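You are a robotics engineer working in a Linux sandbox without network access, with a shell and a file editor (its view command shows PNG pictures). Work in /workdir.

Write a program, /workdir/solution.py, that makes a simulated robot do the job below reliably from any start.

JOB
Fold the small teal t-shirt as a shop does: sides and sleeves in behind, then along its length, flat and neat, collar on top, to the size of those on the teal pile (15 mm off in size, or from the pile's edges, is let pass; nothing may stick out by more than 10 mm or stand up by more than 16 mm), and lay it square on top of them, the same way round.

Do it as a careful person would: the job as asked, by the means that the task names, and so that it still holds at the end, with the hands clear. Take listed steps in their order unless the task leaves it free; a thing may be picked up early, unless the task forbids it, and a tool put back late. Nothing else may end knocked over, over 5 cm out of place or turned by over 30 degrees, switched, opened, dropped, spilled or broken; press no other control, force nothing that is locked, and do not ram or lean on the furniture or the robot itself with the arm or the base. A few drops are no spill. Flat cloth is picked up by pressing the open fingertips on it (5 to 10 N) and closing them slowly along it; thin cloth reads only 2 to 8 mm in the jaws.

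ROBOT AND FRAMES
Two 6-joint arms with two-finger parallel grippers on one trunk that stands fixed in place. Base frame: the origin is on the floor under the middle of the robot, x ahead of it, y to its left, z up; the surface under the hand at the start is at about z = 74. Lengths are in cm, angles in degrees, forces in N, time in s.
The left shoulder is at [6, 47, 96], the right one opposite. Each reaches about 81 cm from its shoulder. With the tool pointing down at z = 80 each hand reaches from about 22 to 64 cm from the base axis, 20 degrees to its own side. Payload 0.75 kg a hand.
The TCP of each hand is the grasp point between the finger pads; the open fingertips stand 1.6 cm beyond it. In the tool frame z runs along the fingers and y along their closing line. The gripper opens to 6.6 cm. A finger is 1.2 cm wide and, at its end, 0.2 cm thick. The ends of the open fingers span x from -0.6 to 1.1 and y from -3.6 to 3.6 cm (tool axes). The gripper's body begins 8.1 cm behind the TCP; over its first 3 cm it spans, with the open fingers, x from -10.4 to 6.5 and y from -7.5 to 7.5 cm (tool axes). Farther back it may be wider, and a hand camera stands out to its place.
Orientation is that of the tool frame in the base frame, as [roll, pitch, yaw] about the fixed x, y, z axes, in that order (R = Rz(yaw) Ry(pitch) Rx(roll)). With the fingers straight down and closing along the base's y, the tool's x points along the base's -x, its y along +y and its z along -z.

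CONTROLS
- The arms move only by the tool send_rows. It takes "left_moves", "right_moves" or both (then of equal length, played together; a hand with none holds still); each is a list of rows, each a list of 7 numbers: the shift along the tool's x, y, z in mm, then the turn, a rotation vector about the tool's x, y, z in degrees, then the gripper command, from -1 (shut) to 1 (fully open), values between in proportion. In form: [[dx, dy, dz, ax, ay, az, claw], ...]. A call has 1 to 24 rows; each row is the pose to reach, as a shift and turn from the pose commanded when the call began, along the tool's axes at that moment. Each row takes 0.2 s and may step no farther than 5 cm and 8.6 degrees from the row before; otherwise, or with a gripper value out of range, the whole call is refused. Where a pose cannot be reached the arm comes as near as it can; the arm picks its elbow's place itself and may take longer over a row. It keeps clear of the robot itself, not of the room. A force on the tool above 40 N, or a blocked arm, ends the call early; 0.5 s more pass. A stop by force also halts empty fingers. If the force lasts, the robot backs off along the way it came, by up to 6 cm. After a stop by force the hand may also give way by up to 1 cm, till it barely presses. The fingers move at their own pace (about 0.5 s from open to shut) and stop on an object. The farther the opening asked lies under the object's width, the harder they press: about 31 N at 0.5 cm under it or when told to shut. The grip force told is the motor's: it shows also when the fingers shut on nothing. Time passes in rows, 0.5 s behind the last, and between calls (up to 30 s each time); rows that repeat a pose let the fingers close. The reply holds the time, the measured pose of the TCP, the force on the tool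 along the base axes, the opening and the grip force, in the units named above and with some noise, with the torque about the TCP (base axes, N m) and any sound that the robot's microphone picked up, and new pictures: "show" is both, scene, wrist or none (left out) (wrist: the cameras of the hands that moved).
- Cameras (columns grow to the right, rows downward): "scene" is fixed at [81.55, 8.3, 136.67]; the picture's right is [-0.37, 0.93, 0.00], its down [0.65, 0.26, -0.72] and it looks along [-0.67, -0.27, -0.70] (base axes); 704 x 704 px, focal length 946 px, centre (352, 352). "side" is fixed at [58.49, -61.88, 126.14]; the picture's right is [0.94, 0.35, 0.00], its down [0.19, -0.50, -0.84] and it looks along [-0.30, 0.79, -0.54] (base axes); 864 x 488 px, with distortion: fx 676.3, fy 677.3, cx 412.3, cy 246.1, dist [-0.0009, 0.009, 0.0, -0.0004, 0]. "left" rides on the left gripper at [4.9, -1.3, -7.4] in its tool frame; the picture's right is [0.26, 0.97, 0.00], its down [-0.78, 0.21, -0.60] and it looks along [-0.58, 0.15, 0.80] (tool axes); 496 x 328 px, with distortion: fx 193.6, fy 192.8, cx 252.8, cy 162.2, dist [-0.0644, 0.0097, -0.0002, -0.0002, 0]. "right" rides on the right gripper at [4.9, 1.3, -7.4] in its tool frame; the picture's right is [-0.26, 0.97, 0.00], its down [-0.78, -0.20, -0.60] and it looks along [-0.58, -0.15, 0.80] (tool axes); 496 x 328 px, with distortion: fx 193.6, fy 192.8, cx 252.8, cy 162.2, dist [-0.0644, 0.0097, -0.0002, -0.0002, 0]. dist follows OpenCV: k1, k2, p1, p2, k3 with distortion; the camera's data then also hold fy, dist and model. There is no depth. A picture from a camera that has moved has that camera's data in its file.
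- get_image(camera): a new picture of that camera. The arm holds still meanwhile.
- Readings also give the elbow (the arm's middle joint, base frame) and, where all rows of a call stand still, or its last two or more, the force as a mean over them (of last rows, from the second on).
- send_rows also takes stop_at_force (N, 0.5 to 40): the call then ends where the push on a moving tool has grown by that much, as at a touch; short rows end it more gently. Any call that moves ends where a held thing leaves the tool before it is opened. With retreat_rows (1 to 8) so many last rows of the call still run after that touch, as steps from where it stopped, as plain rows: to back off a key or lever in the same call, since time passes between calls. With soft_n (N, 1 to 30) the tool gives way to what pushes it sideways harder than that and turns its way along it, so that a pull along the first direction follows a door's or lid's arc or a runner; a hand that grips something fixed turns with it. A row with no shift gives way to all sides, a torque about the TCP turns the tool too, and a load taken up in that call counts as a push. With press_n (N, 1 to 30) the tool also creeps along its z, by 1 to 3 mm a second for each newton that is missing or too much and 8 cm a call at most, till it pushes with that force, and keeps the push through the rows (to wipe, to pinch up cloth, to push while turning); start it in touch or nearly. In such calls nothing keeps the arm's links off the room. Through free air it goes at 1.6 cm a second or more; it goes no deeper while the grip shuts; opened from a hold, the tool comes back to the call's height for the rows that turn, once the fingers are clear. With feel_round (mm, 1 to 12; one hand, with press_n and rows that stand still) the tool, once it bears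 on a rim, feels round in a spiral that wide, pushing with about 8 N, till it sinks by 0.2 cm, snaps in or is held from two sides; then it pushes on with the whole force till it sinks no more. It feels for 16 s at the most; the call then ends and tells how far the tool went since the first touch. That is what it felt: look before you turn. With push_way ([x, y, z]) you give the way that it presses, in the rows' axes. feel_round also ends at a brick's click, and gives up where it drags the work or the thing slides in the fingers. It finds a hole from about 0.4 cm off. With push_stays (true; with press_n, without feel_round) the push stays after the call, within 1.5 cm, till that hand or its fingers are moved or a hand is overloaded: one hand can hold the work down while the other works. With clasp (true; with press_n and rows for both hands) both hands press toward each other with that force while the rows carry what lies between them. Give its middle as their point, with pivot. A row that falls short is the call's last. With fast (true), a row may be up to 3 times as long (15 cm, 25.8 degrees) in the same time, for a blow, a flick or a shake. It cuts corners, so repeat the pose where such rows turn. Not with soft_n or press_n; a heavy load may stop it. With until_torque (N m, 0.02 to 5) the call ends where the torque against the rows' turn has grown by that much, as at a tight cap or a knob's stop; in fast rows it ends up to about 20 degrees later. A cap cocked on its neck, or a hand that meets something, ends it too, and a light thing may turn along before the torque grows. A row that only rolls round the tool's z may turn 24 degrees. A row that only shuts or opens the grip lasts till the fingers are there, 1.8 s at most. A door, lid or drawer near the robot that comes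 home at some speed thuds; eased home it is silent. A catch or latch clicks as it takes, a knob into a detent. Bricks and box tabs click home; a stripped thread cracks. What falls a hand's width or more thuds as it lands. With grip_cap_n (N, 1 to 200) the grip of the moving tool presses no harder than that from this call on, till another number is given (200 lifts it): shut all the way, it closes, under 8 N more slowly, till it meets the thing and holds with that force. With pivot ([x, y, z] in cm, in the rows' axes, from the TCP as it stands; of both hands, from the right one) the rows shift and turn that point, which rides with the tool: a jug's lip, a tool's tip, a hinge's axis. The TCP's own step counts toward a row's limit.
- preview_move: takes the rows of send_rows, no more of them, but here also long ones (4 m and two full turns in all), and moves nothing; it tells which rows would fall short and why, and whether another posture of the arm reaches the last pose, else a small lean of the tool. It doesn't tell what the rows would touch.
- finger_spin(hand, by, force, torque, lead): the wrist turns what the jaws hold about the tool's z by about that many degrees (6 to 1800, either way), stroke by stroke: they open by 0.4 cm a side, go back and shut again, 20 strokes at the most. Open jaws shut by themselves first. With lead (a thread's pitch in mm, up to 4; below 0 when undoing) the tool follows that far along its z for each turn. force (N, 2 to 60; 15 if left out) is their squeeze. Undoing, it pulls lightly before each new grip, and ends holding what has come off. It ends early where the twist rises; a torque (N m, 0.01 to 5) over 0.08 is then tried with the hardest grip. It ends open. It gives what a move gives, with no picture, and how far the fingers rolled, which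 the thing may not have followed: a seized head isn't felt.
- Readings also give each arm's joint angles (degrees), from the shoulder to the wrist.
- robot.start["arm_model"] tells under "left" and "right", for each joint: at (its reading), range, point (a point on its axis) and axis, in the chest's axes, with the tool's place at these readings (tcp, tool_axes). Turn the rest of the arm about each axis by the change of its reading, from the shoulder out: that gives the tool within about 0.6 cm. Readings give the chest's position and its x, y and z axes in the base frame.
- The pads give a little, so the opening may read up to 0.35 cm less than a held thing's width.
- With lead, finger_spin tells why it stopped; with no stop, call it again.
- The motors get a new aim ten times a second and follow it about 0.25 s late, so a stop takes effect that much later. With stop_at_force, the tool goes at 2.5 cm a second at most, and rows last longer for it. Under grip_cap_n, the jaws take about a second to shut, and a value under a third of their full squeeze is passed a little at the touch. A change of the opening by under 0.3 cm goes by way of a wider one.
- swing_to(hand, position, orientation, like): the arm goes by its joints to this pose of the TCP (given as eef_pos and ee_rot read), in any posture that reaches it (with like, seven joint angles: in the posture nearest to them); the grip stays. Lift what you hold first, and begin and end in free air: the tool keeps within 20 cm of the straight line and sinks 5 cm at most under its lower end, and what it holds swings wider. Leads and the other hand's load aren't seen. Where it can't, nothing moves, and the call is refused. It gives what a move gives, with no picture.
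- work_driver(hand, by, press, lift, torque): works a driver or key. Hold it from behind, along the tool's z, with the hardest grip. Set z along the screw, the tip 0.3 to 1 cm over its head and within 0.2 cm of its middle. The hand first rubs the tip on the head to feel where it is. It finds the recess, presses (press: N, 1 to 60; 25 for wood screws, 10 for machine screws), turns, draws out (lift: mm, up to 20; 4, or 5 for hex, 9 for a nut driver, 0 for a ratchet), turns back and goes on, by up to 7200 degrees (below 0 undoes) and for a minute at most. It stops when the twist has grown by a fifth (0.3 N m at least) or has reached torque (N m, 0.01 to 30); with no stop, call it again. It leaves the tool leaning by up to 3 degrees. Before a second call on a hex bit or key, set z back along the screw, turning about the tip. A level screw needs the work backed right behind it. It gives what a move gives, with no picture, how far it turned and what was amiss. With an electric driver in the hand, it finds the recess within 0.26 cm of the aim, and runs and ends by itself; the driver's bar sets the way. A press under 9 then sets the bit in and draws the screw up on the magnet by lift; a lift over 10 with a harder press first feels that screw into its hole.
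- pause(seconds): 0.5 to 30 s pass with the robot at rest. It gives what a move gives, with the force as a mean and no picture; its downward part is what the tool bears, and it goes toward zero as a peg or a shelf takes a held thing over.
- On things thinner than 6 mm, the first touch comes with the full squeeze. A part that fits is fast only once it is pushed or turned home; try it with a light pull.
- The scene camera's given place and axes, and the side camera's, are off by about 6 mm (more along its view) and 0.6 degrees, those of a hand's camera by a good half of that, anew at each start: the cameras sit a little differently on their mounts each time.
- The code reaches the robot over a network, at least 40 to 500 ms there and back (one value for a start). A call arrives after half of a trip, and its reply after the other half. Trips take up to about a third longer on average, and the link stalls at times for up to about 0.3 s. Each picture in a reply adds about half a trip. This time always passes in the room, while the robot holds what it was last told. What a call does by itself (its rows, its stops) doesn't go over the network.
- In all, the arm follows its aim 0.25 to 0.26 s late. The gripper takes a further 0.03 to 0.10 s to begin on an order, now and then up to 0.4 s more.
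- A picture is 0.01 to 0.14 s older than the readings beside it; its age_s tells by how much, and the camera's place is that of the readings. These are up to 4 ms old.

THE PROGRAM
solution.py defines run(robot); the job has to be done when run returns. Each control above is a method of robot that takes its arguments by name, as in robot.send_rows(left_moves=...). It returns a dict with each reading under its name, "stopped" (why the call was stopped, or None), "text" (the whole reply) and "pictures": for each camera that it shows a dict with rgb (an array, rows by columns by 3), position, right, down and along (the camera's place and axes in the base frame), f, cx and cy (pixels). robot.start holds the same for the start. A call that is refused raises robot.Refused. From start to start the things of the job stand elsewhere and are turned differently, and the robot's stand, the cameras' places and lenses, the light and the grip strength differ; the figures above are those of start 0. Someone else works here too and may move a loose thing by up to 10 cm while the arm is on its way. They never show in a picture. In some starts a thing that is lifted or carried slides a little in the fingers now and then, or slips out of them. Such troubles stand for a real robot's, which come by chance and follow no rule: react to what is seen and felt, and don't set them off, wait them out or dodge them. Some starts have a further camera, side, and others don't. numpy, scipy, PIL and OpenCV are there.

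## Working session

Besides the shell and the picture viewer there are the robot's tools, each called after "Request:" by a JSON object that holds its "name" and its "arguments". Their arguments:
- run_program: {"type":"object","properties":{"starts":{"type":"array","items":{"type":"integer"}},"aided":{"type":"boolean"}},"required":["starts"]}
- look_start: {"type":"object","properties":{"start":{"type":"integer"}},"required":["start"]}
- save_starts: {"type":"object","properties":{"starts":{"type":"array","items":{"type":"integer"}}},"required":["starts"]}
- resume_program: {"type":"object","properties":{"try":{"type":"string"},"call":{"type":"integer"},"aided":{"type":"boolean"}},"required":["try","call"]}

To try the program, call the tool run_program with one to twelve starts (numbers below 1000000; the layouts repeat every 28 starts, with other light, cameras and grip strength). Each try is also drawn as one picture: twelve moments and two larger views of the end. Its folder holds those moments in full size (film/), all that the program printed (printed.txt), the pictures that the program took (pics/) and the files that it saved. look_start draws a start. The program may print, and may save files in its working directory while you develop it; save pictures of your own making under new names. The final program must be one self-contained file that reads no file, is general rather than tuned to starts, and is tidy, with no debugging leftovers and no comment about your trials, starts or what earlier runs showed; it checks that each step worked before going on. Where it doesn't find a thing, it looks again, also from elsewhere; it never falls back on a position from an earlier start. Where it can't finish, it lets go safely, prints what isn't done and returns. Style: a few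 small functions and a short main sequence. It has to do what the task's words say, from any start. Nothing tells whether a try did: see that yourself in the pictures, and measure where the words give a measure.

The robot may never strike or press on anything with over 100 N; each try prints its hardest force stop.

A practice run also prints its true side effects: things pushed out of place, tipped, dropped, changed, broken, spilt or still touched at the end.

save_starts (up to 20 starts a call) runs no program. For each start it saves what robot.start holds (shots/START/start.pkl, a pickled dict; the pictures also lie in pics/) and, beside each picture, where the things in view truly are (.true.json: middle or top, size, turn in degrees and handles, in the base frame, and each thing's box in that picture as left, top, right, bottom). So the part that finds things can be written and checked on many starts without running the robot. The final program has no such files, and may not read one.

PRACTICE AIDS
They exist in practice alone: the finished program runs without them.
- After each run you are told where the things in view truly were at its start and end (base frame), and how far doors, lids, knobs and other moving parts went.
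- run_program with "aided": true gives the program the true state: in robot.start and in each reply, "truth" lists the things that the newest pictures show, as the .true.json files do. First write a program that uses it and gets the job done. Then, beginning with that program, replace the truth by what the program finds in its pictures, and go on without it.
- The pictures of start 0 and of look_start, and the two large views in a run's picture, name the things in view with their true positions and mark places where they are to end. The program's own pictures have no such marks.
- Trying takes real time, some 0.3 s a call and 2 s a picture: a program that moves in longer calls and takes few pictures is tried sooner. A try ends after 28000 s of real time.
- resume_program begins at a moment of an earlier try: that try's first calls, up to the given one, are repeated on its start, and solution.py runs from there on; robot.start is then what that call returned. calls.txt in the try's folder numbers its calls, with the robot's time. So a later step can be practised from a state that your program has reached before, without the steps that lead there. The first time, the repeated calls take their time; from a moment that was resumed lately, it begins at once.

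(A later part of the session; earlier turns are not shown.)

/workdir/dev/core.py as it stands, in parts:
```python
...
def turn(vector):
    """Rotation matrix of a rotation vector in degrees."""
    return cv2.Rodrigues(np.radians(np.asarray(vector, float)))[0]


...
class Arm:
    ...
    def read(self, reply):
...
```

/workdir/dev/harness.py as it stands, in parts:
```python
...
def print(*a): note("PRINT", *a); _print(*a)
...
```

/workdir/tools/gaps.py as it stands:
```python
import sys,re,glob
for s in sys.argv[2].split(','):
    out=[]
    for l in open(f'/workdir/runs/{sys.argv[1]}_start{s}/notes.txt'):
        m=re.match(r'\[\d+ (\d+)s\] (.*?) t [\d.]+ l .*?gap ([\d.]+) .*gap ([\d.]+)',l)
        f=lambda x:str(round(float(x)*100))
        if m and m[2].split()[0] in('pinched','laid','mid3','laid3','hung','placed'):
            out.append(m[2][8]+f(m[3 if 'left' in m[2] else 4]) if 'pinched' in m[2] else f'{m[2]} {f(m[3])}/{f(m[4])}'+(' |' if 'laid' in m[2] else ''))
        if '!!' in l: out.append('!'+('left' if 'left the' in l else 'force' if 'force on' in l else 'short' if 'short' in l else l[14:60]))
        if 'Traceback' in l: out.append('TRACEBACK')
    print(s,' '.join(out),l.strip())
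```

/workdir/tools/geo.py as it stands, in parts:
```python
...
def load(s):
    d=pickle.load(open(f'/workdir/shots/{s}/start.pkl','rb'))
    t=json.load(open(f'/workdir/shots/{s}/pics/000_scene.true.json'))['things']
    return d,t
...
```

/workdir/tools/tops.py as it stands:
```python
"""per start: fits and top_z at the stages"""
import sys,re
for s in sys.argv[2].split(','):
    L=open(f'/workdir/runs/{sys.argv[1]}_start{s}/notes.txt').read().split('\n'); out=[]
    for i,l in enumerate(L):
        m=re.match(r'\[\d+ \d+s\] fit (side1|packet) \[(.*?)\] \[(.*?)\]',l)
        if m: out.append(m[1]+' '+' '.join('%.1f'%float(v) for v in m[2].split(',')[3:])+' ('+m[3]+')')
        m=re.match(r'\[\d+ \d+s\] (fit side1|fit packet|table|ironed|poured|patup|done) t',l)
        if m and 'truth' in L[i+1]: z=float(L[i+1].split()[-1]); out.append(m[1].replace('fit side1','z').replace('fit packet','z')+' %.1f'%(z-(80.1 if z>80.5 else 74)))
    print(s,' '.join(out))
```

```bash
cd /workdir; S=375,419,439,454,477,506,537,574,604,633,665,698; python tools/gaps.py 023 $S; python tools/tops.py 023 $S | sed 's/patup //g'; grep -n "!!" runs/023_start*/notes.txt | cut -c1-200; cat > /tmp/n.py <<'E'
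import sys,pickle,numpy as np,re
sys.path[:0]=['/workdir/dev']
import core as C
np.set_printoptions(precision=1,suppress=True,linewidth=200)
for s in sys.argv[2].split(','):
    d=f'/workdir/runs/{sys.argv[1]}_start{s}'; log=pickle.load(open(d+'/log.pkl','rb')); txt=open(d+'/notes.txt').read(); ks=re.findall(r'nudge (\w+ \S+)',txt); zs=re.findall(r'pressed at (.*)',txt); i=0
    for l in log:
        if l[0]=='call' and l[3].get('truth'): truth=l[3]['truth']
        if l[0]=='state':
            if l[1]=='ready': f=l[4]['pile']
            if l[1] in('patted','nudged'):
                loc=lambda p:(np.array(p)-[f[0],f[1],74])@C.turn(C.UP*f[2]); t=[x for x in truth if 'neck' in x][0]; p=[x for x in truth if 'neck' not in x][0]
                cur=np.array([loc(t['neck'])[0],loc(t['neck'])[1],loc(t['centre'])[1],loc(t['own_corners'][0])[1],loc(t['own_corners'][1])[1],loc(p['centre'])[1],t['top_z']-80.1])
                if l[1]=='patted': print(s,'yaw %.0f'%f[2],'neck u,v mid hemL hemR pile top',cur)
                else: print('     ',ks[i],re.sub('np.float64','',zs[i]),cur-prev); i+=1
                prev=cur
E
python /tmp/n.py 023 $S; NOFIT=1 python tools/show.py /tmp/a.png 6 310 023 $S 'fr:ov stack@-14,14,-14,14,7.7' 'fr:ov stack+@-14,14,-14,14,7.7' 'fr:ov stack++@-14,14,-14,14,7.7' 2>&1 | tail -3
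```

```text
375 r24 l0 l24 laid 24/24 | l20 r20 laid 22/19 | l29 r44 laid3 27/42 | l73 r71 hung 70/70 placed 71/70 [317 3144s] end
419 r26 l20 laid 20/26 | l26 r26 laid 26/26 | l33 r40 laid3 26/36 | l82 r73 hung 73/63 placed 73/63 [281 2822s] end
439 r22 l19 laid 17/22 | l22 !short !short r0 !short r27 laid 22/26 | l37 r22 laid3 37/20 | l75 r66 hung 70/65 placed 70/65 [324 2862s] end
454 r23 l18 laid 16/23 | l22 r22 laid 22/22 | l30 r29 laid3 30/28 | l83 r86 hung 80/79 placed 82/80 [288 2967s] end
477 r26 l21 laid 18/26 | l23 r23 laid 24/23 | l39 r26 laid3 38/26 | l82 r79 hung 76/75 placed 79/75 [285 3071s] end
506 r25 l18 laid 18/25 | l22 r22 laid 22/22 | l40 r22 laid3 36/18 | l65 r79 hung 65/76 placed 65/76 [320 2765s] end
537 r20 l23 laid 23/20 | l23 r26 laid 23/26 | l33 r40 laid3 30/40 | l79 r79 hung 66/73 placed 69/73 [285 3091s] end
574 r24 l21 laid 19/24 | l24 r27 laid 24/27 | l32 r30 laid3 29/30 | l77 r82 hung 70/74 placed 74/75 [287 2950s] end
604 r25 l20 laid 18/25 | l24 !short r36 laid 24/22 | l34 r38 laid3 32/38 | l78 r70 hung 74/66 placed 74/66 [295 2766s] end
633 r22 l18 laid 18/22 | l22 r22 laid 22/22 | l30 r37 laid3 30/37 | l89 r70 hung 81/67 placed 81/67 [299 3057s] end
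665 r25 l22 laid 11/25 | l25 r22 laid 25/22 | l36 r32 laid3 32/29 | l79 r72 hung 76/68 placed 76/68 [297 3016s] end
698 r26 l22 laid 19/26 | l22 r22 laid 22/22 | l38 r29 !short laid3 38/29 | l70 r70 hung 67/67 placed 67/67 [301 3198s] end
375 side1 7.7 8.8 9.2 9.0 (0.98) z 3.3 3.1 2.7 packet 9.4 8.9 8.8 (0.88) z 4.4 poured 3.7 3.7 3.7 3.4 3.2 2.9 2.9 done 3.0
419 side1 7.9 9.1 9.1 8.4 (0.96) z 2.3 2.1 2.1 packet 9.6 8.9 8.9 (0.83) z 3.3 poured 3.3 3.2 3.2 3.0 2.7 2.6 2.6 done 2.7
439 side1 8.9 8.5 8.5 8.9 (1.0) z 2.3 2.3 2.2 packet 9.5 8.7 8.8 (0.93) z 3.5 poured 3.6 3.4 3.4 3.0 3.0 2.9 2.7 done 2.7
454 side1 8.7 8.8 7.3 9.4 (1.0) z 2.5 2.5 2.5 packet 9.5 8.5 9.4 (0.9) z 3.5 poured 3.2 3.1 3.1 2.8 2.7 2.6 2.6 done 3.1
477 side1 9.6 9.2 8.7 9.0 (0.97) z 2.3 2.4 2.3 packet 9.4 9.2 9.0 (0.84) z 3.8 poured 3.9 3.7 3.6 3.3 3.2 3.1 3.2 done 3.3
506 side1 8.8 8.7 8.5 8.7 (1.0) z 2.3 2.3 2.3 packet 9.5 8.9 8.9 (0.93) z 3.5 poured 3.7 3.2 3.2 2.7 2.8 2.8 2.8 done 2.8
537 side1 7.7 9.1 7.5 9.2 (0.88) z 2.4 2.3 2.3 packet 9.7 8.3 9.5 (0.83) z 3.5 poured 3.5 3.3 3.1 3.0 3.0 3.0 2.8 done 2.9
574 side1 8.4 8.5 9.0 9.1 (0.96) z 2.6 2.2 2.1 packet 9.5 8.8 9.0 (0.84) z 3.9 poured 3.7 2.8 3.0 3.0 3.0 3.0 3.0 done 3.0
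604 side1 8.4 8.8 8.8 9.0 (0.97) z 3.1 3.3 3.1 packet 9.5 8.4 9.3 (0.86) z 3.8 poured 3.1 2.9 2.9 2.7 2.6 2.6 2.6 done 2.6
633 side1 8.7 8.7 8.4 9.2 (0.98) z 2.6 2.5 2.5 packet 9.5 8.9 9.0 (0.85) z 3.8 poured 3.7 3.5 3.4 3.0 3.0 2.9 2.8 done 20.4
665 side1 8.9 8.9 8.4 9.0 (0.98) z 2.9 2.9 2.4 packet 9.7 8.6 9.3 (0.79) packet 9.7 8.6 9.4 (0.82) z 3.9 poured 3.2 3.1 3.1 2.8 2.6 2.5 2.5 done 2.7
698 side1 9.1 8.7 8.3 8.6 (1.0) z 2.6 2.3 2.4 packet 9.5 8.8 8.7 (0.92) z 3.6 poured 3.1 3.1 3.1 2.9 2.8 2.9 2.9 done 21.3
runs/023_start439/notes.txt:39:[98 554s] !! None ["right hand out of reach, approached as far as the arm can: row 3 (row 3: the arm would meet the robot's body; short by 0.3 cm and 0.0 degrees)"]
runs/023_start439/notes.txt:40:[99 563s] !! None ["right hand out of reach, approached as far as the arm can: row 1 (row 1: the arm would meet the robot's body; short by 0.0 cm and 0.0 degrees)"]
runs/023_start439/notes.txt:45:[104 636s] !! None ["right hand out of reach, approached as far as the arm can: row 3 (row 3: the arm would meet the robot's body; short by 0.6 cm and 0.0 degrees)"]
runs/023_start604/notes.txt:34:[88 539s] !! None ['right hand out of reach, approached as far as the arm can: row 6 (row 6: joint 2 at its end (1 is at the shoulder); short by 0.0 cm and 0.0 degrees)'
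runs/023_start698/notes.txt:63:[134 1023s] !! None ['right hand out of reach, approached as far as the arm can: row 14 (row 14: joint 2 at its end (1 is at the shoulder); short by 1.2 cm and 2.0 degre
375 yaw -5 neck u,v mid hemL hemR pile top [ 8.8  1.1 -0.1  3.3 -7.1  0.1  2.9]
      1p -2.0 [(1.15)] [-0.4 -2.  -0.8 -1.4 -1.5 -0.6  0.1]
      2u 2.0 [(1.22), (1.19)] [-0.1  0.8  0.2  0.2 -0.1  0.1  0. ]
419 yaw -6 neck u,v mid hemL hemR pile top [ 8.   0.2 -0.1  5.7 -5.5 -0.   2.6]
      1u -2.0 [(0.97)] [-0.3 -1.3 -0.3 -0.3 -0.6  0.   0.4]
      2p 2.0 [(1.39), (1.2)] [-0.1  2.   0.6  1.8  1.2  0.4 -0.3]
439 yaw -5 neck u,v mid hemL hemR pile top [ 7.6  0.6 -0.1  6.4 -7.1 -0.1  2.7]
      2p -2.0 [(1.45), (1.22)] [-0.  -1.9 -0.7 -0.8 -1.4 -0.2  0.2]
      1l 2.0 [(1.33)] [ 0.6  1.5  0.5  1.3  1.2  0.1 -0.2]
454 yaw -6 neck u,v mid hemL hemR pile top [ 7.6  1.3  0.3  5.8 -3.6  0.2  2.6]
      2u -2.0 [(1.31), (1.3)] [-0.1 -1.5 -0.5 -1.1 -1.4 -0.3  0. ]
      cp 2.0 [(0.9)] [0.4 1.3 0.3 1.  0.8 0.1 0.5]
477 yaw -5 neck u,v mid hemL hemR pile top [ 9.8 -0.4 -0.   6.9 -6.5  0.3  3.2]
      cp 2.0 [(0.59)] [0.1 1.1 0.3 0.8 0.5 0.  0. ]
      1u -2.0 [(1.22)] [-0.1 -2.  -0.6 -0.7 -1.2 -0.1  0.1]
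506 yaw -5 neck u,v mid hemL hemR pile top [ 8.8 -0.1  0.   6.7 -5.4  0.2  2.8]
      1l 2.0 [(1.23)] [0.2 1.1 0.4 0.7 0.3 0.2 0. ]
      cu -2.0 [(0.59)] [-0.4 -2.  -0.6 -0.6 -1.7  0.   0. ]
537 yaw 22 neck u,v mid hemL hemR pile top [ 9.2  0.7  0.4  4.8 -7.3  0.3  2.8]
      1p -2.0 [(1.04)] [-0.4 -1.8 -0.6 -0.2 -0.6  0.   0.3]
      2u 2.0 [(1.08), (1.26)] [ 0.1  1.6  0.4  1.3  0.   0.  -0.2]
574 yaw 1 neck u,v mid hemL hemR pile top [ 8.5  0.8 -0.2  7.  -7.1 -0.2  3. ]
      1u -2.0 [(1.08)] [-0.3 -1.7 -0.6 -0.3 -1.   0.   0. ]
      2p 2.0 [(1.09), (1.13)] [-0.6  2.4  1.   2.3  1.7  0.8  0. ]
604 yaw 19 neck u,v mid hemL hemR pile top [ 8.7  1.5  0.   5.3 -6.2 -0.1  2.6]
      2p -2.0 [(1.38), (1.17)] [-0.1 -1.5 -0.5 -0.8 -1.2 -0.1  0. ]
      1l 2.0 [(1.17)] [-0.1  1.   0.2  0.2  0.1  0.   0. ]
633 yaw -7 neck u,v mid hemL hemR pile top [ 9.5  0.8  0.2  2.7 -6.3  0.3  2.8]
      2u -2.0 [(1.31), (1.22)] [-0.  -2.2 -0.8 -1.9 -1.7 -0.7  0. ]
      cp 2.0 [(1.04)] [-0.5  1.1  0.6  1.   0.7  0.   6.7]
665 yaw 18 neck u,v mid hemL hemR pile top [ 8.8  1.1  0.6  8.8 -5.9  0.3  2.5]
      cp -2.0 [(0.8)] [-0.4 -2.6 -0.8 -1.7 -2.1 -0.3  0.2]
      1u 2.0 [(0.93)] [0.1 0.9 0.1 0.2 0.2 0.  0. ]
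698 yaw -5 neck u,v mid hemL hemR pile top [ 9.1  0.1  0.1  7.1 -7.5  0.2  2.9]
      1l -2.0 [(1.54)] [-0.7 -2.  -0.8 -0.4 -1.1 -0.2  7.4]
      cu 2.0 [(1.18)] [ 1.1  3.7  0.2 -0.5 -2.2  0.  -0.7]
```

View /tmp/a.png

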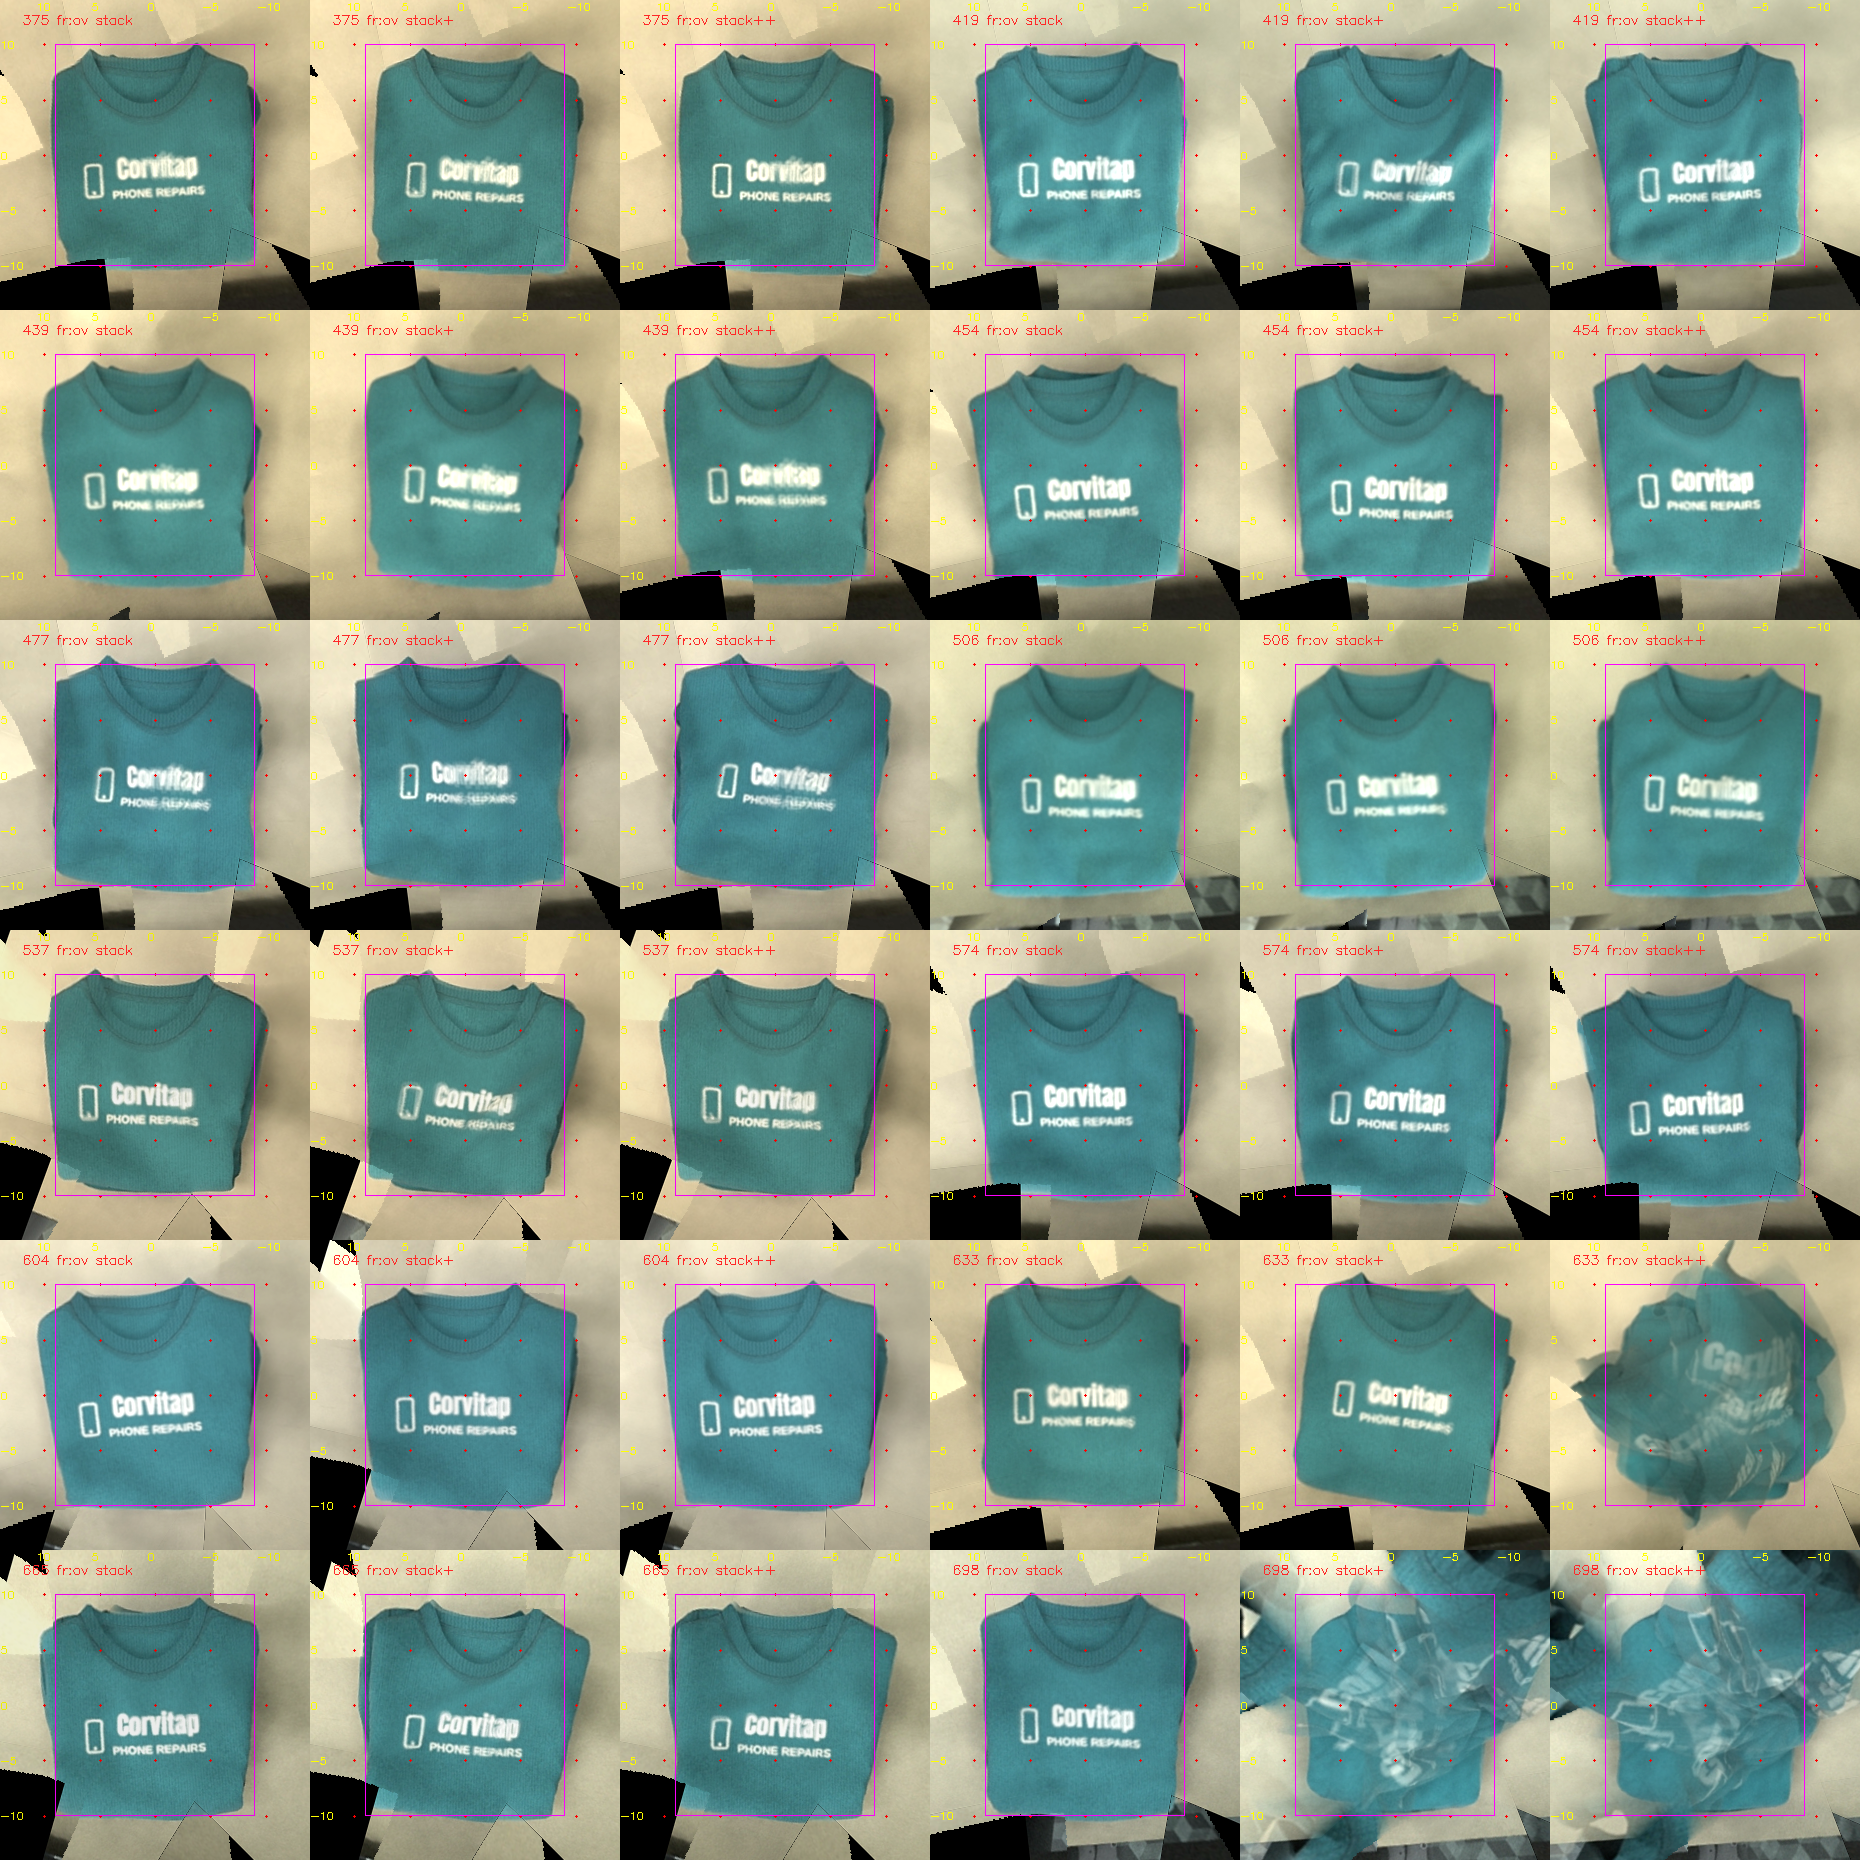

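```bash
cd /workdir && wc -l dev/core.py dev/steps.py dev/harness.py && cat dev/core.py
```

```text
  416 dev/core.py
  508 dev/steps.py
   73 dev/harness.py
  997 total
import re
from contextlib import suppress

import cv2
import numpy as np
from scipy.ndimage import map_coordinates

TABLE = 74.0
SIDE = {"left": 1, "right": -1}
UP = np.array([0.0, 0.0, 1.0])
TIP = np.array([0.25, 0.0, 1.6])  # middle of the fingertips in the tool frame
RIGHT_CAMERA = np.array([4.9, 1.3, -7.4])
WRIST = np.array([0.0, 0.0, -20.0])  # where the wrist's axes meet, in the tool frame
ARM_LENGTH = 60.58  # from the shoulder to the wrist
OPEN = 6.6

# Half the outline of the flat shirt: (along it from the hem, to its left, height of the edge).
HALF_SHIRT = [(0, 15.15, 0.3), (23.25, 15.2, 0.15), (21.6, 18.95, 0.25), (29.8, 24.15, 0.25), (30.9, 23.15, 0.2),
              (33.95, 17.85, 0.15), (36.45, 12.75, 0.15), (39.07, 6.45, 0.1), (40.25, 5.05, 0.1), (39.1, 3.0, 0.15),
              (38.75, 0.8, 0.15)]
# The same for the top shirt of the pile, from its middle.
HALF_PILE = [(-9.5, 7, 5.35), (-8.5, 8, 5.35), (7, 8.65, 5.35), (8.2, 5.6, 5.35), (9.5, 4.5, 5.35), (8.6, 2.2, 5.35)]
PILE_HEIGHT = 6.1


class Trouble(Exception):
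    """A step cannot be done."""


class Moved(Trouble):
    """The cloth no longer lies where it was seen."""


# ---------------------------------------------------------------- geometry

def turn(vector):
    """Rotation matrix of a rotation vector in degrees."""
    return cv2.Rodrigues(np.radians(np.asarray(vector, float)))[0]


def turn_vector(matrix):
    return np.degrees(cv2.Rodrigues(matrix)[0].ravel())


def place(frame, points):
    """Base coordinates of points given in a frame (x, y, yaw) that lies on the table."""
    return np.asarray(points, float) @ turn(UP * frame[2]).T + [frame[0], frame[1], TABLE]


def pointing(yaw, ahead=0.0, aside=0.0):
    """Tool axes: fingers down and closing across the heading yaw, then leant to point ahead and to the left."""
    return turn(UP * yaw) @ turn([0, -ahead, 0]) @ turn([aside, 0, 0]) @ np.diag([-1.0, 1.0, -1.0])


def mirrored(half):
    half = np.array(half, float)
    return np.vstack([half, half[::-1] * [1, -1, 1]])


# ---------------------------------------------------------------- arms

class Arm:
    """Kinematics of one arm, with the errors of its readings and the lag of its soft joints."""
    JOINTS = [0, 1, 3, 4, 5, 6]
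    # Expected size of the errors: joint zeros, arm's foot, camera's turn and shift on its mount, blur of edges.
    ERROR_SIZE = np.array([1.2, 0.3, 0.3, 3, 2, 3.5, 0.6, 0.6, 0.3, 0.3, 0.3, 0.3, 0.25, 0.25, 0.2, 0.5])

    def __init__(self, name, start):
        model = start["arm_model"][name]
        self.name = name
        self.axes = np.array(model["axis"])[self.JOINTS]
        self.points = np.array(model["point"])[self.JOINTS] + start["chest position"]
        self.zero = np.array(model["at"])[self.JOINTS]
        self.limits = np.array(model["range"])[self.JOINTS]
        self.tool = turn(turn_vector(np.array(model["tool_axes"]).T @ pointing(0))) @ pointing(0)
        self.tcp = np.array(model["tcp"]) + start["chest position"]
        self.error = np.zeros(len(self.ERROR_SIZE))
        self.q = self.aim = self.zero
        self.gap = self.opening = start[name + "_finger_gap"]
        self.goal = self.tip()
        self.sunk = np.zeros(3)  # how far pressing has taken the commanded pose beyond the true one

    def forward(self, q):
        """TCP, tool axes and Jacobian at the joint angles q."""
        axes, points, rot, shift = [], [], np.eye(3), np.zeros(3)
        for axis, point, angle in zip(self.axes, self.points, q - self.zero):
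            axes.append(rot @ axis)
            points.append(rot @ point + shift)
            rot = rot @ turn(axis * angle)
            shift = points[-1] - rot @ point
        tcp = rot @ self.tcp + shift
        return tcp, rot @ self.tool, np.hstack([np.radians(np.cross(axes, tcp - points)), axes]).T

    def inverse(self, tcp, rot, q):
        for _ in range(20):
            at, axes, jac = self.forward(q)
            miss = np.r_[tcp - at, turn_vector(rot @ axes.T)]
            if np.abs(miss).max() < 0.005:
                break
            q = q + np.linalg.solve(jac.T @ jac + 1e-4 * np.eye(6), jac.T @ miss).clip(-15, 15)
        return q

    def true_pose(self, q, error):
        tcp, rot, _ = self.forward(q + error[:6])
        return tcp + error[6:9], rot

    def tip(self):
        """Where the fingertips truly are, and the tool's axes."""
        tcp, rot = self.true_pose(self.q, self.error)
        return tcp + rot @ TIP, rot

    def yaw_at(self, tip, rot):
        """Heading of the hand, counted so that the wrist never has to roll past its stop."""
        own = np.degrees(np.arctan2(*(tip - self.points[1])[1::-1]))
        return own + (np.degrees(np.arctan2(-rot[0, 1], rot[1, 1])) - own + 180) % 360 - 180

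    def reaches(self, tip, rot):
        """Whether the elbow stays a little bent there, and the upper arm above its stop."""
        wrist = tip + rot @ (WRIST - TIP) - self.error[6:9] - self.points[1]
        bend = np.degrees(np.arccos(min(1, np.linalg.norm(wrist) / ARM_LENGTH)))
        return bend > 13 and bend + np.degrees(np.arcsin(wrist[2] / np.linalg.norm(wrist))) > 10

    def lean_to_reach(self, tip, rot, level=False):
        """The tool axes, leant just as far as it takes to get there; if asked, so that the fingertips stay level."""
        axis = np.cross(rot[:, 2], tip - self.points[1])
        if level:
            axis = rot[:, 1] * (axis @ rot[:, 1])
        step = turn(0.25 * axis / np.linalg.norm(axis))
        for _ in range(240):
            if self.reaches(tip, rot):
                return rot
            rot = step @ rot
        raise Trouble(f"the {self.name} hand cannot reach {tip.round()}")

    def joints_for(self, tip, rot, near):
        zeros = self.error[:6]
        q = self.inverse(tip - rot @ TIP - self.error[6:9], rot, near + zeros) - zeros
        if np.any(q < self.limits[:, 0]) or np.any(q > self.limits[:, 1]):
            raise Trouble(f"the {self.name} arm has no posture for {tip.round()}")
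        return q

    def lever(self, q):
        return np.linalg.norm((self.forward(q)[0] - self.points[1])[:2])

    def lag_range(self, q):
        """How far weight and friction leave each joint off its aim, after moving forward and backward."""
        lever = self.lever(q)
        return (np.array([-0.06, 0.004 * lever, 0.1, -0.15, -0.2, -0.2]),
                np.array([0.06, 0.03 * lever, 0.85, 0.15, 0.2, 0.2]))

    def aims_for(self, path):
        """Joint aims that make the fingertips follow the path in spite of the lag."""
        q, lag, aims = self.q, self.q - self.aim, []
        for tip, rot, _ in path:
            before, q = q, self.joints_for(tip, rot, q)
            lag = np.clip(lag - 4 * (q - before), *self.lag_range(q))
            aims.append(q - lag)
        return aims

    def rows_for(self, aims, openings):
        origin, axes, _ = self.forward(self.aim)
        origin, self.sunk = origin + self.sunk, np.zeros(3)
        poses = [self.forward(q)[:2] for q in aims]
        return [np.r_[10 * axes.T @ (tcp - origin), turn_vector(axes.T @ rot), min(1, 2 * opening / OPEN - 1)].tolist()
                for (tcp, rot), opening in zip(poses, openings)]

    def read(self, reply):
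        roll, pitch, yaw = reply[self.name + "_ee_rot"]
        rot = turn(UP * yaw) @ turn([0, pitch, 0]) @ turn([roll, 0, 0])
        rounded = np.array(reply[self.name + "_joint angles"])[self.JOINTS]
        self.q = (rounded + self.inverse(np.array(reply[self.name + "_eef_pos"]), rot, rounded)) / 2
        self.aim = self.q - np.clip(self.q - self.aim, *self.lag_range(self.q))
        self.gap = reply[self.name + "_finger_gap"]


class Hands:
    """Moves the fingertips of both arms. A stop is (place of the fingertips, tool axes, opening)."""

    def __init__(self, robot):
        self.robot = robot
        self.arms = {name: Arm(name, robot.start) for name in SIDE}

    def __getitem__(self, name):
        return self.arms[name]

    def send(self, rows, **options):
        try:
            reply = self.robot.send_rows(**{name + "_moves": r for name, r in rows.items()}, **options)
        except self.robot.Refused as refusal:
            reply = {**self.robot.pause(seconds=0.5), "stopped": str(refusal)}
        for name, arm in self.arms.items():
            arm.read(reply)
            if reply["stopped"]:
                arm.sunk = np.zeros(3)
            elif name in rows and "press_n" in options:
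                arm.sunk = arm.tip()[1] @ options.get("push_way", UP) * options["press_n"] * (arm.lever(arm.q) / 100) ** 2
        return reply

    def leg(self, ends, step):
        """Equally many poses for each hand on the straight way between its two stops."""
        changes = {}
        for name, (a, b) in ends.items():
            spin = UP * (self[name].yaw_at(*b[:2]) - self[name].yaw_at(*a[:2]))
            changes[name] = b[0] - a[0], spin, turn_vector(a[1].T @ turn(-spin) @ b[1])
        count = int((np.linalg.norm(list(changes.values()), axis=2) / [step, 6, 6]).max()) + 1
        poses = {name: [] for name in ends}
        for name, (a, b) in ends.items():
            shift, spin, tilt = changes[name]
            for t in np.arange(1, count + 1) / count:
                tip, rot = a[0] + t * shift, turn(t * spin) @ a[1] @ turn(t * tilt)
                poses[name].append((tip, self[name].lean_to_reach(tip, rot), b[2]))
        return poses

    def move(self, stops, speed=18.0, **options):
        """Take each named hand through its list of stops, in step with the other; gives the reason for a halt."""
        paths = {name: [] for name in stops}
        last = {name: (self[name].tip()[0], self[name].goal[1]) for name in stops}
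        for together in zip(*stops.values()):
            ahead = dict(zip(stops, together))
            for name, poses in self.leg({name: (last[name], ahead[name]) for name in stops}, 0.2 * speed).items():
                paths[name] += poses
            last = ahead
        aims = {name: np.array([self[name].aim] + self[name].aims_for(paths[name])) for name in stops}
        times = self.row_times(aims)
        if any(self[name].sunk.any() for name in stops):
            times = np.r_[1e-6, times]
        for chunk in np.array_split(times, (len(times) + 23) // 24):
            rows = {}
            for name in stops:
                arm = self[name]
                arm.sunk *= "press_n" not in options
                part = np.array([np.interp(chunk, np.arange(len(joint)), joint) for joint in aims[name].T]).T
                openings = [paths[name][int(np.ceil(t)) - 1][2] for t in chunk]
                rows[name] = arm.rows_for(part, openings)
                arm.aim, arm.opening, arm.goal = part[-1], openings[-1], last[name][:2]
            reply = self.send(rows, **options)
            if reply["stopped"] or re.search(r"short by ([2-9]|\d\d)", reply["text"]):
                for name in stops:
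                    self[name].goal = self[name].tip()
                return reply["stopped"] or "a pose was out of reach"
        return None

    def go(self, stops, speed=18.0):
        """A move that has to get to its end; after a halt the hands try once more."""
        halted = self.move(stops, speed) and self.move({name: way[-1:] for name, way in stops.items()}, 6)
        if halted:
            raise Trouble(f"the hands were halted ({halted})")

    def row_times(self, aims):
        """Where along the lists of aims the rows lie; a step that is too long for one row gets several."""
        sizes = []
        for name, joints in aims.items():
            tcps, rots, _ = zip(*[self[name].forward(q) for q in joints])
            sizes += [np.linalg.norm(np.diff(tcps, axis=0), axis=1) / 4.8, np.abs(np.diff(joints[:, 3])) / 12,
                      [np.linalg.norm(turn_vector(a.T @ b)) / 8.2 for a, b in zip(rots, rots[1:])]]
        counts = np.max(sizes, axis=0).astype(int) + 1
        return np.concatenate([i + np.arange(1, count + 1) / count for i, count in enumerate(counts)])

    def press(self, name, force, openings, shift=0.0):
        """Press straight down while the fingers go through the openings and the hand shifts along their line."""
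        rows = [[0, 10 * shift * (i + 1) / len(openings), 0, 0, 0, 0, min(1, 2 * opening / OPEN - 1)]
                for i, opening in enumerate(openings)]
        self[name].opening = openings[-1]
        return self.send({name: rows}, press_n=force, push_way=(-UP @ self[name].tip()[1]).tolist())["stopped"]

    def look(self, name):
        return View(self[name], self.robot.get_image(camera=name)["pictures"][name])


# ---------------------------------------------------------------- seeing

class View:
    """One picture of a hand camera."""

    def __init__(self, arm, picture):
        self.arm, self.q, self.picture = arm, arm.q, picture
        tcp, rot, _ = arm.forward(arm.q)
        self.mount = rot.T @ (picture["position"] - tcp)
        self.axes = rot.T @ np.array([picture["right"], picture["down"], picture["along"]]).T
        rgb = cv2.GaussianBlur(picture["rgb"].astype(np.float32), (0, 0), 0.8)
        rgb[self.fingers(arm.gap)] = np.nan
        self.red = rgb[..., 0]
        self.teal = (rgb[..., 1:].mean(-1) - self.red) / (rgb.sum(-1) + 25)

    def fingers(self, gap):
        """Mask of the hand's own fingers."""
        mask = np.zeros(self.picture["rgb"].shape[:2], np.uint8)
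        corners = np.array([(0.25 + way * half, gap / 2 + out, z) for way in (-1, 1)
                            for half, thick, z in ((1.1, 0.8, 1.9), (2.7, 2.9, -3.6), (2.7, 2.9, -7))
                            for out in (-0.5, thick)])
        for way in (-1, 1):
            pixels = self.lens((corners * [1, way, 1] - self.mount) @ self.axes)
            cv2.fillConvexPoly(mask, cv2.convexHull(pixels.clip(-3000, 3000).astype(np.int32)), 1)
        return mask > 0

    def lens(self, seen):
        pic = self.picture
        xy = seen[..., :2] / np.maximum(seen[..., 2:], 0.05)
        r2 = np.minimum((xy ** 2).sum(-1, keepdims=True), 4)
        k1, k2, p1, p2, k3 = pic.get("dist", np.zeros(5))
        xy = xy * (1 + r2 * (k1 + r2 * (k2 + r2 * k3)) + 2 * (xy @ [p2, p1])[..., None]) + r2 * [p2, p1]
        return xy * [pic["f"], pic.get("fy", pic["f"])] + [pic["cx"], pic["cy"]]

    def camera(self, error=None):
        error = self.arm.error if error is None else error
        tcp, rot = self.arm.true_pose(self.q, error)
        return tcp + rot @ (self.mount + error[12:15]), rot @ turn(error[9:12]) @ self.axes

    def pixels(self, points, error=None):
        position, axes = self.camera(error)
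        return self.lens((points - position) @ axes)

    def sample(self, pixels):
        """Tealness and red level at these pixels; NaN where the picture does not show them."""
        return [map_coordinates(layer, [pixels[..., 1], pixels[..., 0]], order=1, cval=np.nan)
                for layer in (self.teal, self.red)]

    def cloth(self, points):
        """1 where cloth shows at these points, -1 where something light does, 0 where it is unknown."""
        teal, red = self.sample(self.pixels(points))
        return 1.0 * (teal > 0.09) - ((teal < 0.05) & (red > 70))

    def edges(self, points, normals, reach):
        """Seek the step from cloth to table within reach pixels of the points: which have one, its pixel, its normal."""
        start = self.pixels(points)
        across = (self.pixels(points + 0.1 * np.cross(normals, UP)) - start) @ [[0, -1], [1, 0]]
        across /= np.linalg.norm(across, axis=1, keepdims=True) + 1e-9
        steps = np.arange(-reach - 4, reach + 4.1, 0.5)
        teal, red = self.sample(start[:, None] + across[:, None] * steps[:, None])
        is_edge = (teal[:, :-16] > 0.09) & (teal[:, 16:] < 0.05) & (red[:, 16:] > np.maximum(60, 1.3 * red[:, :-16]))
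        slope = np.nan_to_num(red[:, 9:-7] - red[:, 7:-9])
        best = (slope * is_edge)[:, 1:-1].argmax(1) + 1
        each = np.arange(len(points))
        before, peak, after = (slope[each, best + i] for i in (-1, 0, 1))
        found = is_edge[each, best] & (peak > 4) & (peak >= np.maximum(before, after))
        offset = steps[8 + best] + 0.25 * (after - before) / np.maximum(2 * peak - before - after, 1e-3)
        return found, (start + across * offset[:, None])[found], across[found]


def along_outline(corners, counts):
    """Points on the sides of a clockwise polygon, so many on each, and their outward normals."""
    sides = np.roll(corners, -1, 0) - corners
    normals = np.cross(UP, sides)
    which = np.repeat(np.arange(len(corners)), counts)
    share = np.concatenate([(np.arange(n) + 1) / (n + 1) for n in counts])
    return corners[which] + share[:, None] * sides[which], (normals / np.linalg.norm(normals, axis=1, keepdims=True))[which]


def point_counts(corners):
    return (np.linalg.norm(np.roll(corners, -1, 0) - corners, axis=1) / 0.6).astype(int)


def refine(misses, guess, prior, spread, scale):
    """A few robust Gauss-Newton steps on misses(x); prior and spread hold what the data leave open."""
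    for _ in range(3):
        miss = misses(guess)
        jac = np.array([misses(guess + 0.01 * step) - miss for step in np.eye(len(guess))]).T / 0.01
        weighted = jac.T / (scale ** 2 + miss ** 2) / 4
        guess = guess - np.linalg.solve(weighted @ jac + np.diag(spread ** -2.0),
                                        weighted @ miss + (guess - prior) / spread ** 2)
    return guess


def edge_misses(view, points, edges, error):
    found, pixels, across = edges
    return ((view.pixels(points[found], error) - pixels) * across).sum(1) + error[15]


def search(views, shape, guess, reach, turns):
    """Shift and turn the polygon shape(guess) to where it best covers the cloth in the views, with table all round it."""
    corners = shape(np.r_[0, 0, 0, guess[3:]]) - UP * TABLE
    middle = (corners.max(0) + corners.min(0)) / 2
    steps = np.arange(-reach - 32.0, reach + 33)
    grid = place(guess, middle) + np.stack(np.meshgrid(steps, steps, [0], indexing="ij"), -1)[:, :, 0]
    seen = np.clip(sum(view.cloth(grid) for view in views), -1, 1).astype(np.float32)
    best = (-np.inf, None)
    for yaw in guess[2] + np.array(turns):
        inside = np.zeros((65, 65), np.float32)
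        cv2.fillPoly(inside, [np.round(place((32, 32, yaw), corners - middle)[:, 1::-1]).astype(np.int32)], 1)
        rim = cv2.dilate(inside, np.ones((7, 7))) - inside
        fit = cv2.matchTemplate(seen, inside / inside.sum() - rim / rim.sum(), cv2.TM_CCORR)
        i, j = np.unravel_index(fit.argmax(), fit.shape)
        if fit[i, j] > best[0]:
            best = fit[i, j], np.r_[place((*grid[i + 32, j + 32, :2], yaw), -middle)[:2], yaw, guess[3:]]
    return best[1]


def fit_outline(views, shape, guess, spread, reaches=(24, 16, 8, 3)):
    """Fit the numbers x of the polygon shape(x) to the cloth's edges; also gives the share of it that was seen to fit."""
    x, counts = np.array(guess, float), point_counts(shape(guess))
    for reach in reaches:
        edges = [view.edges(*along_outline(shape(x), counts), reach) for view in views]

        def misses(trial):
            points = along_outline(shape(trial), counts)[0]
            return np.concatenate([edge_misses(v, points, e, v.arm.error) for v, e in zip(views, edges)])
        x = refine(misses, x, np.array(guess, float), np.array(spread, float), reach / 5)
    return x, np.any([found for found, _, _ in edges], axis=0).mean()


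def calibrate(hands, views, frame):
    """Fit the errors of both arms together with the frame of the flat shirt; also gives each view's miss in pixels."""
    shirt = mirrored(HALF_SHIRT)
    points, normals = along_outline(shirt, point_counts(shirt))
    spread = np.r_[20, 20, 20, Arm.ERROR_SIZE, Arm.ERROR_SIZE]
    prior = np.r_[frame, np.zeros(len(spread) - 3)]
    x = np.r_[frame, hands["left"].error, hands["right"].error]
    for reach in (30, 20, 10, 5, 3):
        edges = [view.edges(place(x, points), normals @ turn(UP * x[2]).T, reach) for view in views]

        def misses(trial):
            errors = dict(zip(SIDE, np.split(trial[3:], 2)))
            return [edge_misses(v, place(trial, points), e, errors[v.arm.name]) for v, e in zip(views, edges)]
        x = refine(lambda trial: np.concatenate(misses(trial)), x, prior, spread, reach / 5)
        hands["left"].error, hands["right"].error = np.split(x[3:], 2)
    return x[:3], [np.abs(m).mean() if len(m) > 30 else np.inf for m in misses(x)]
```

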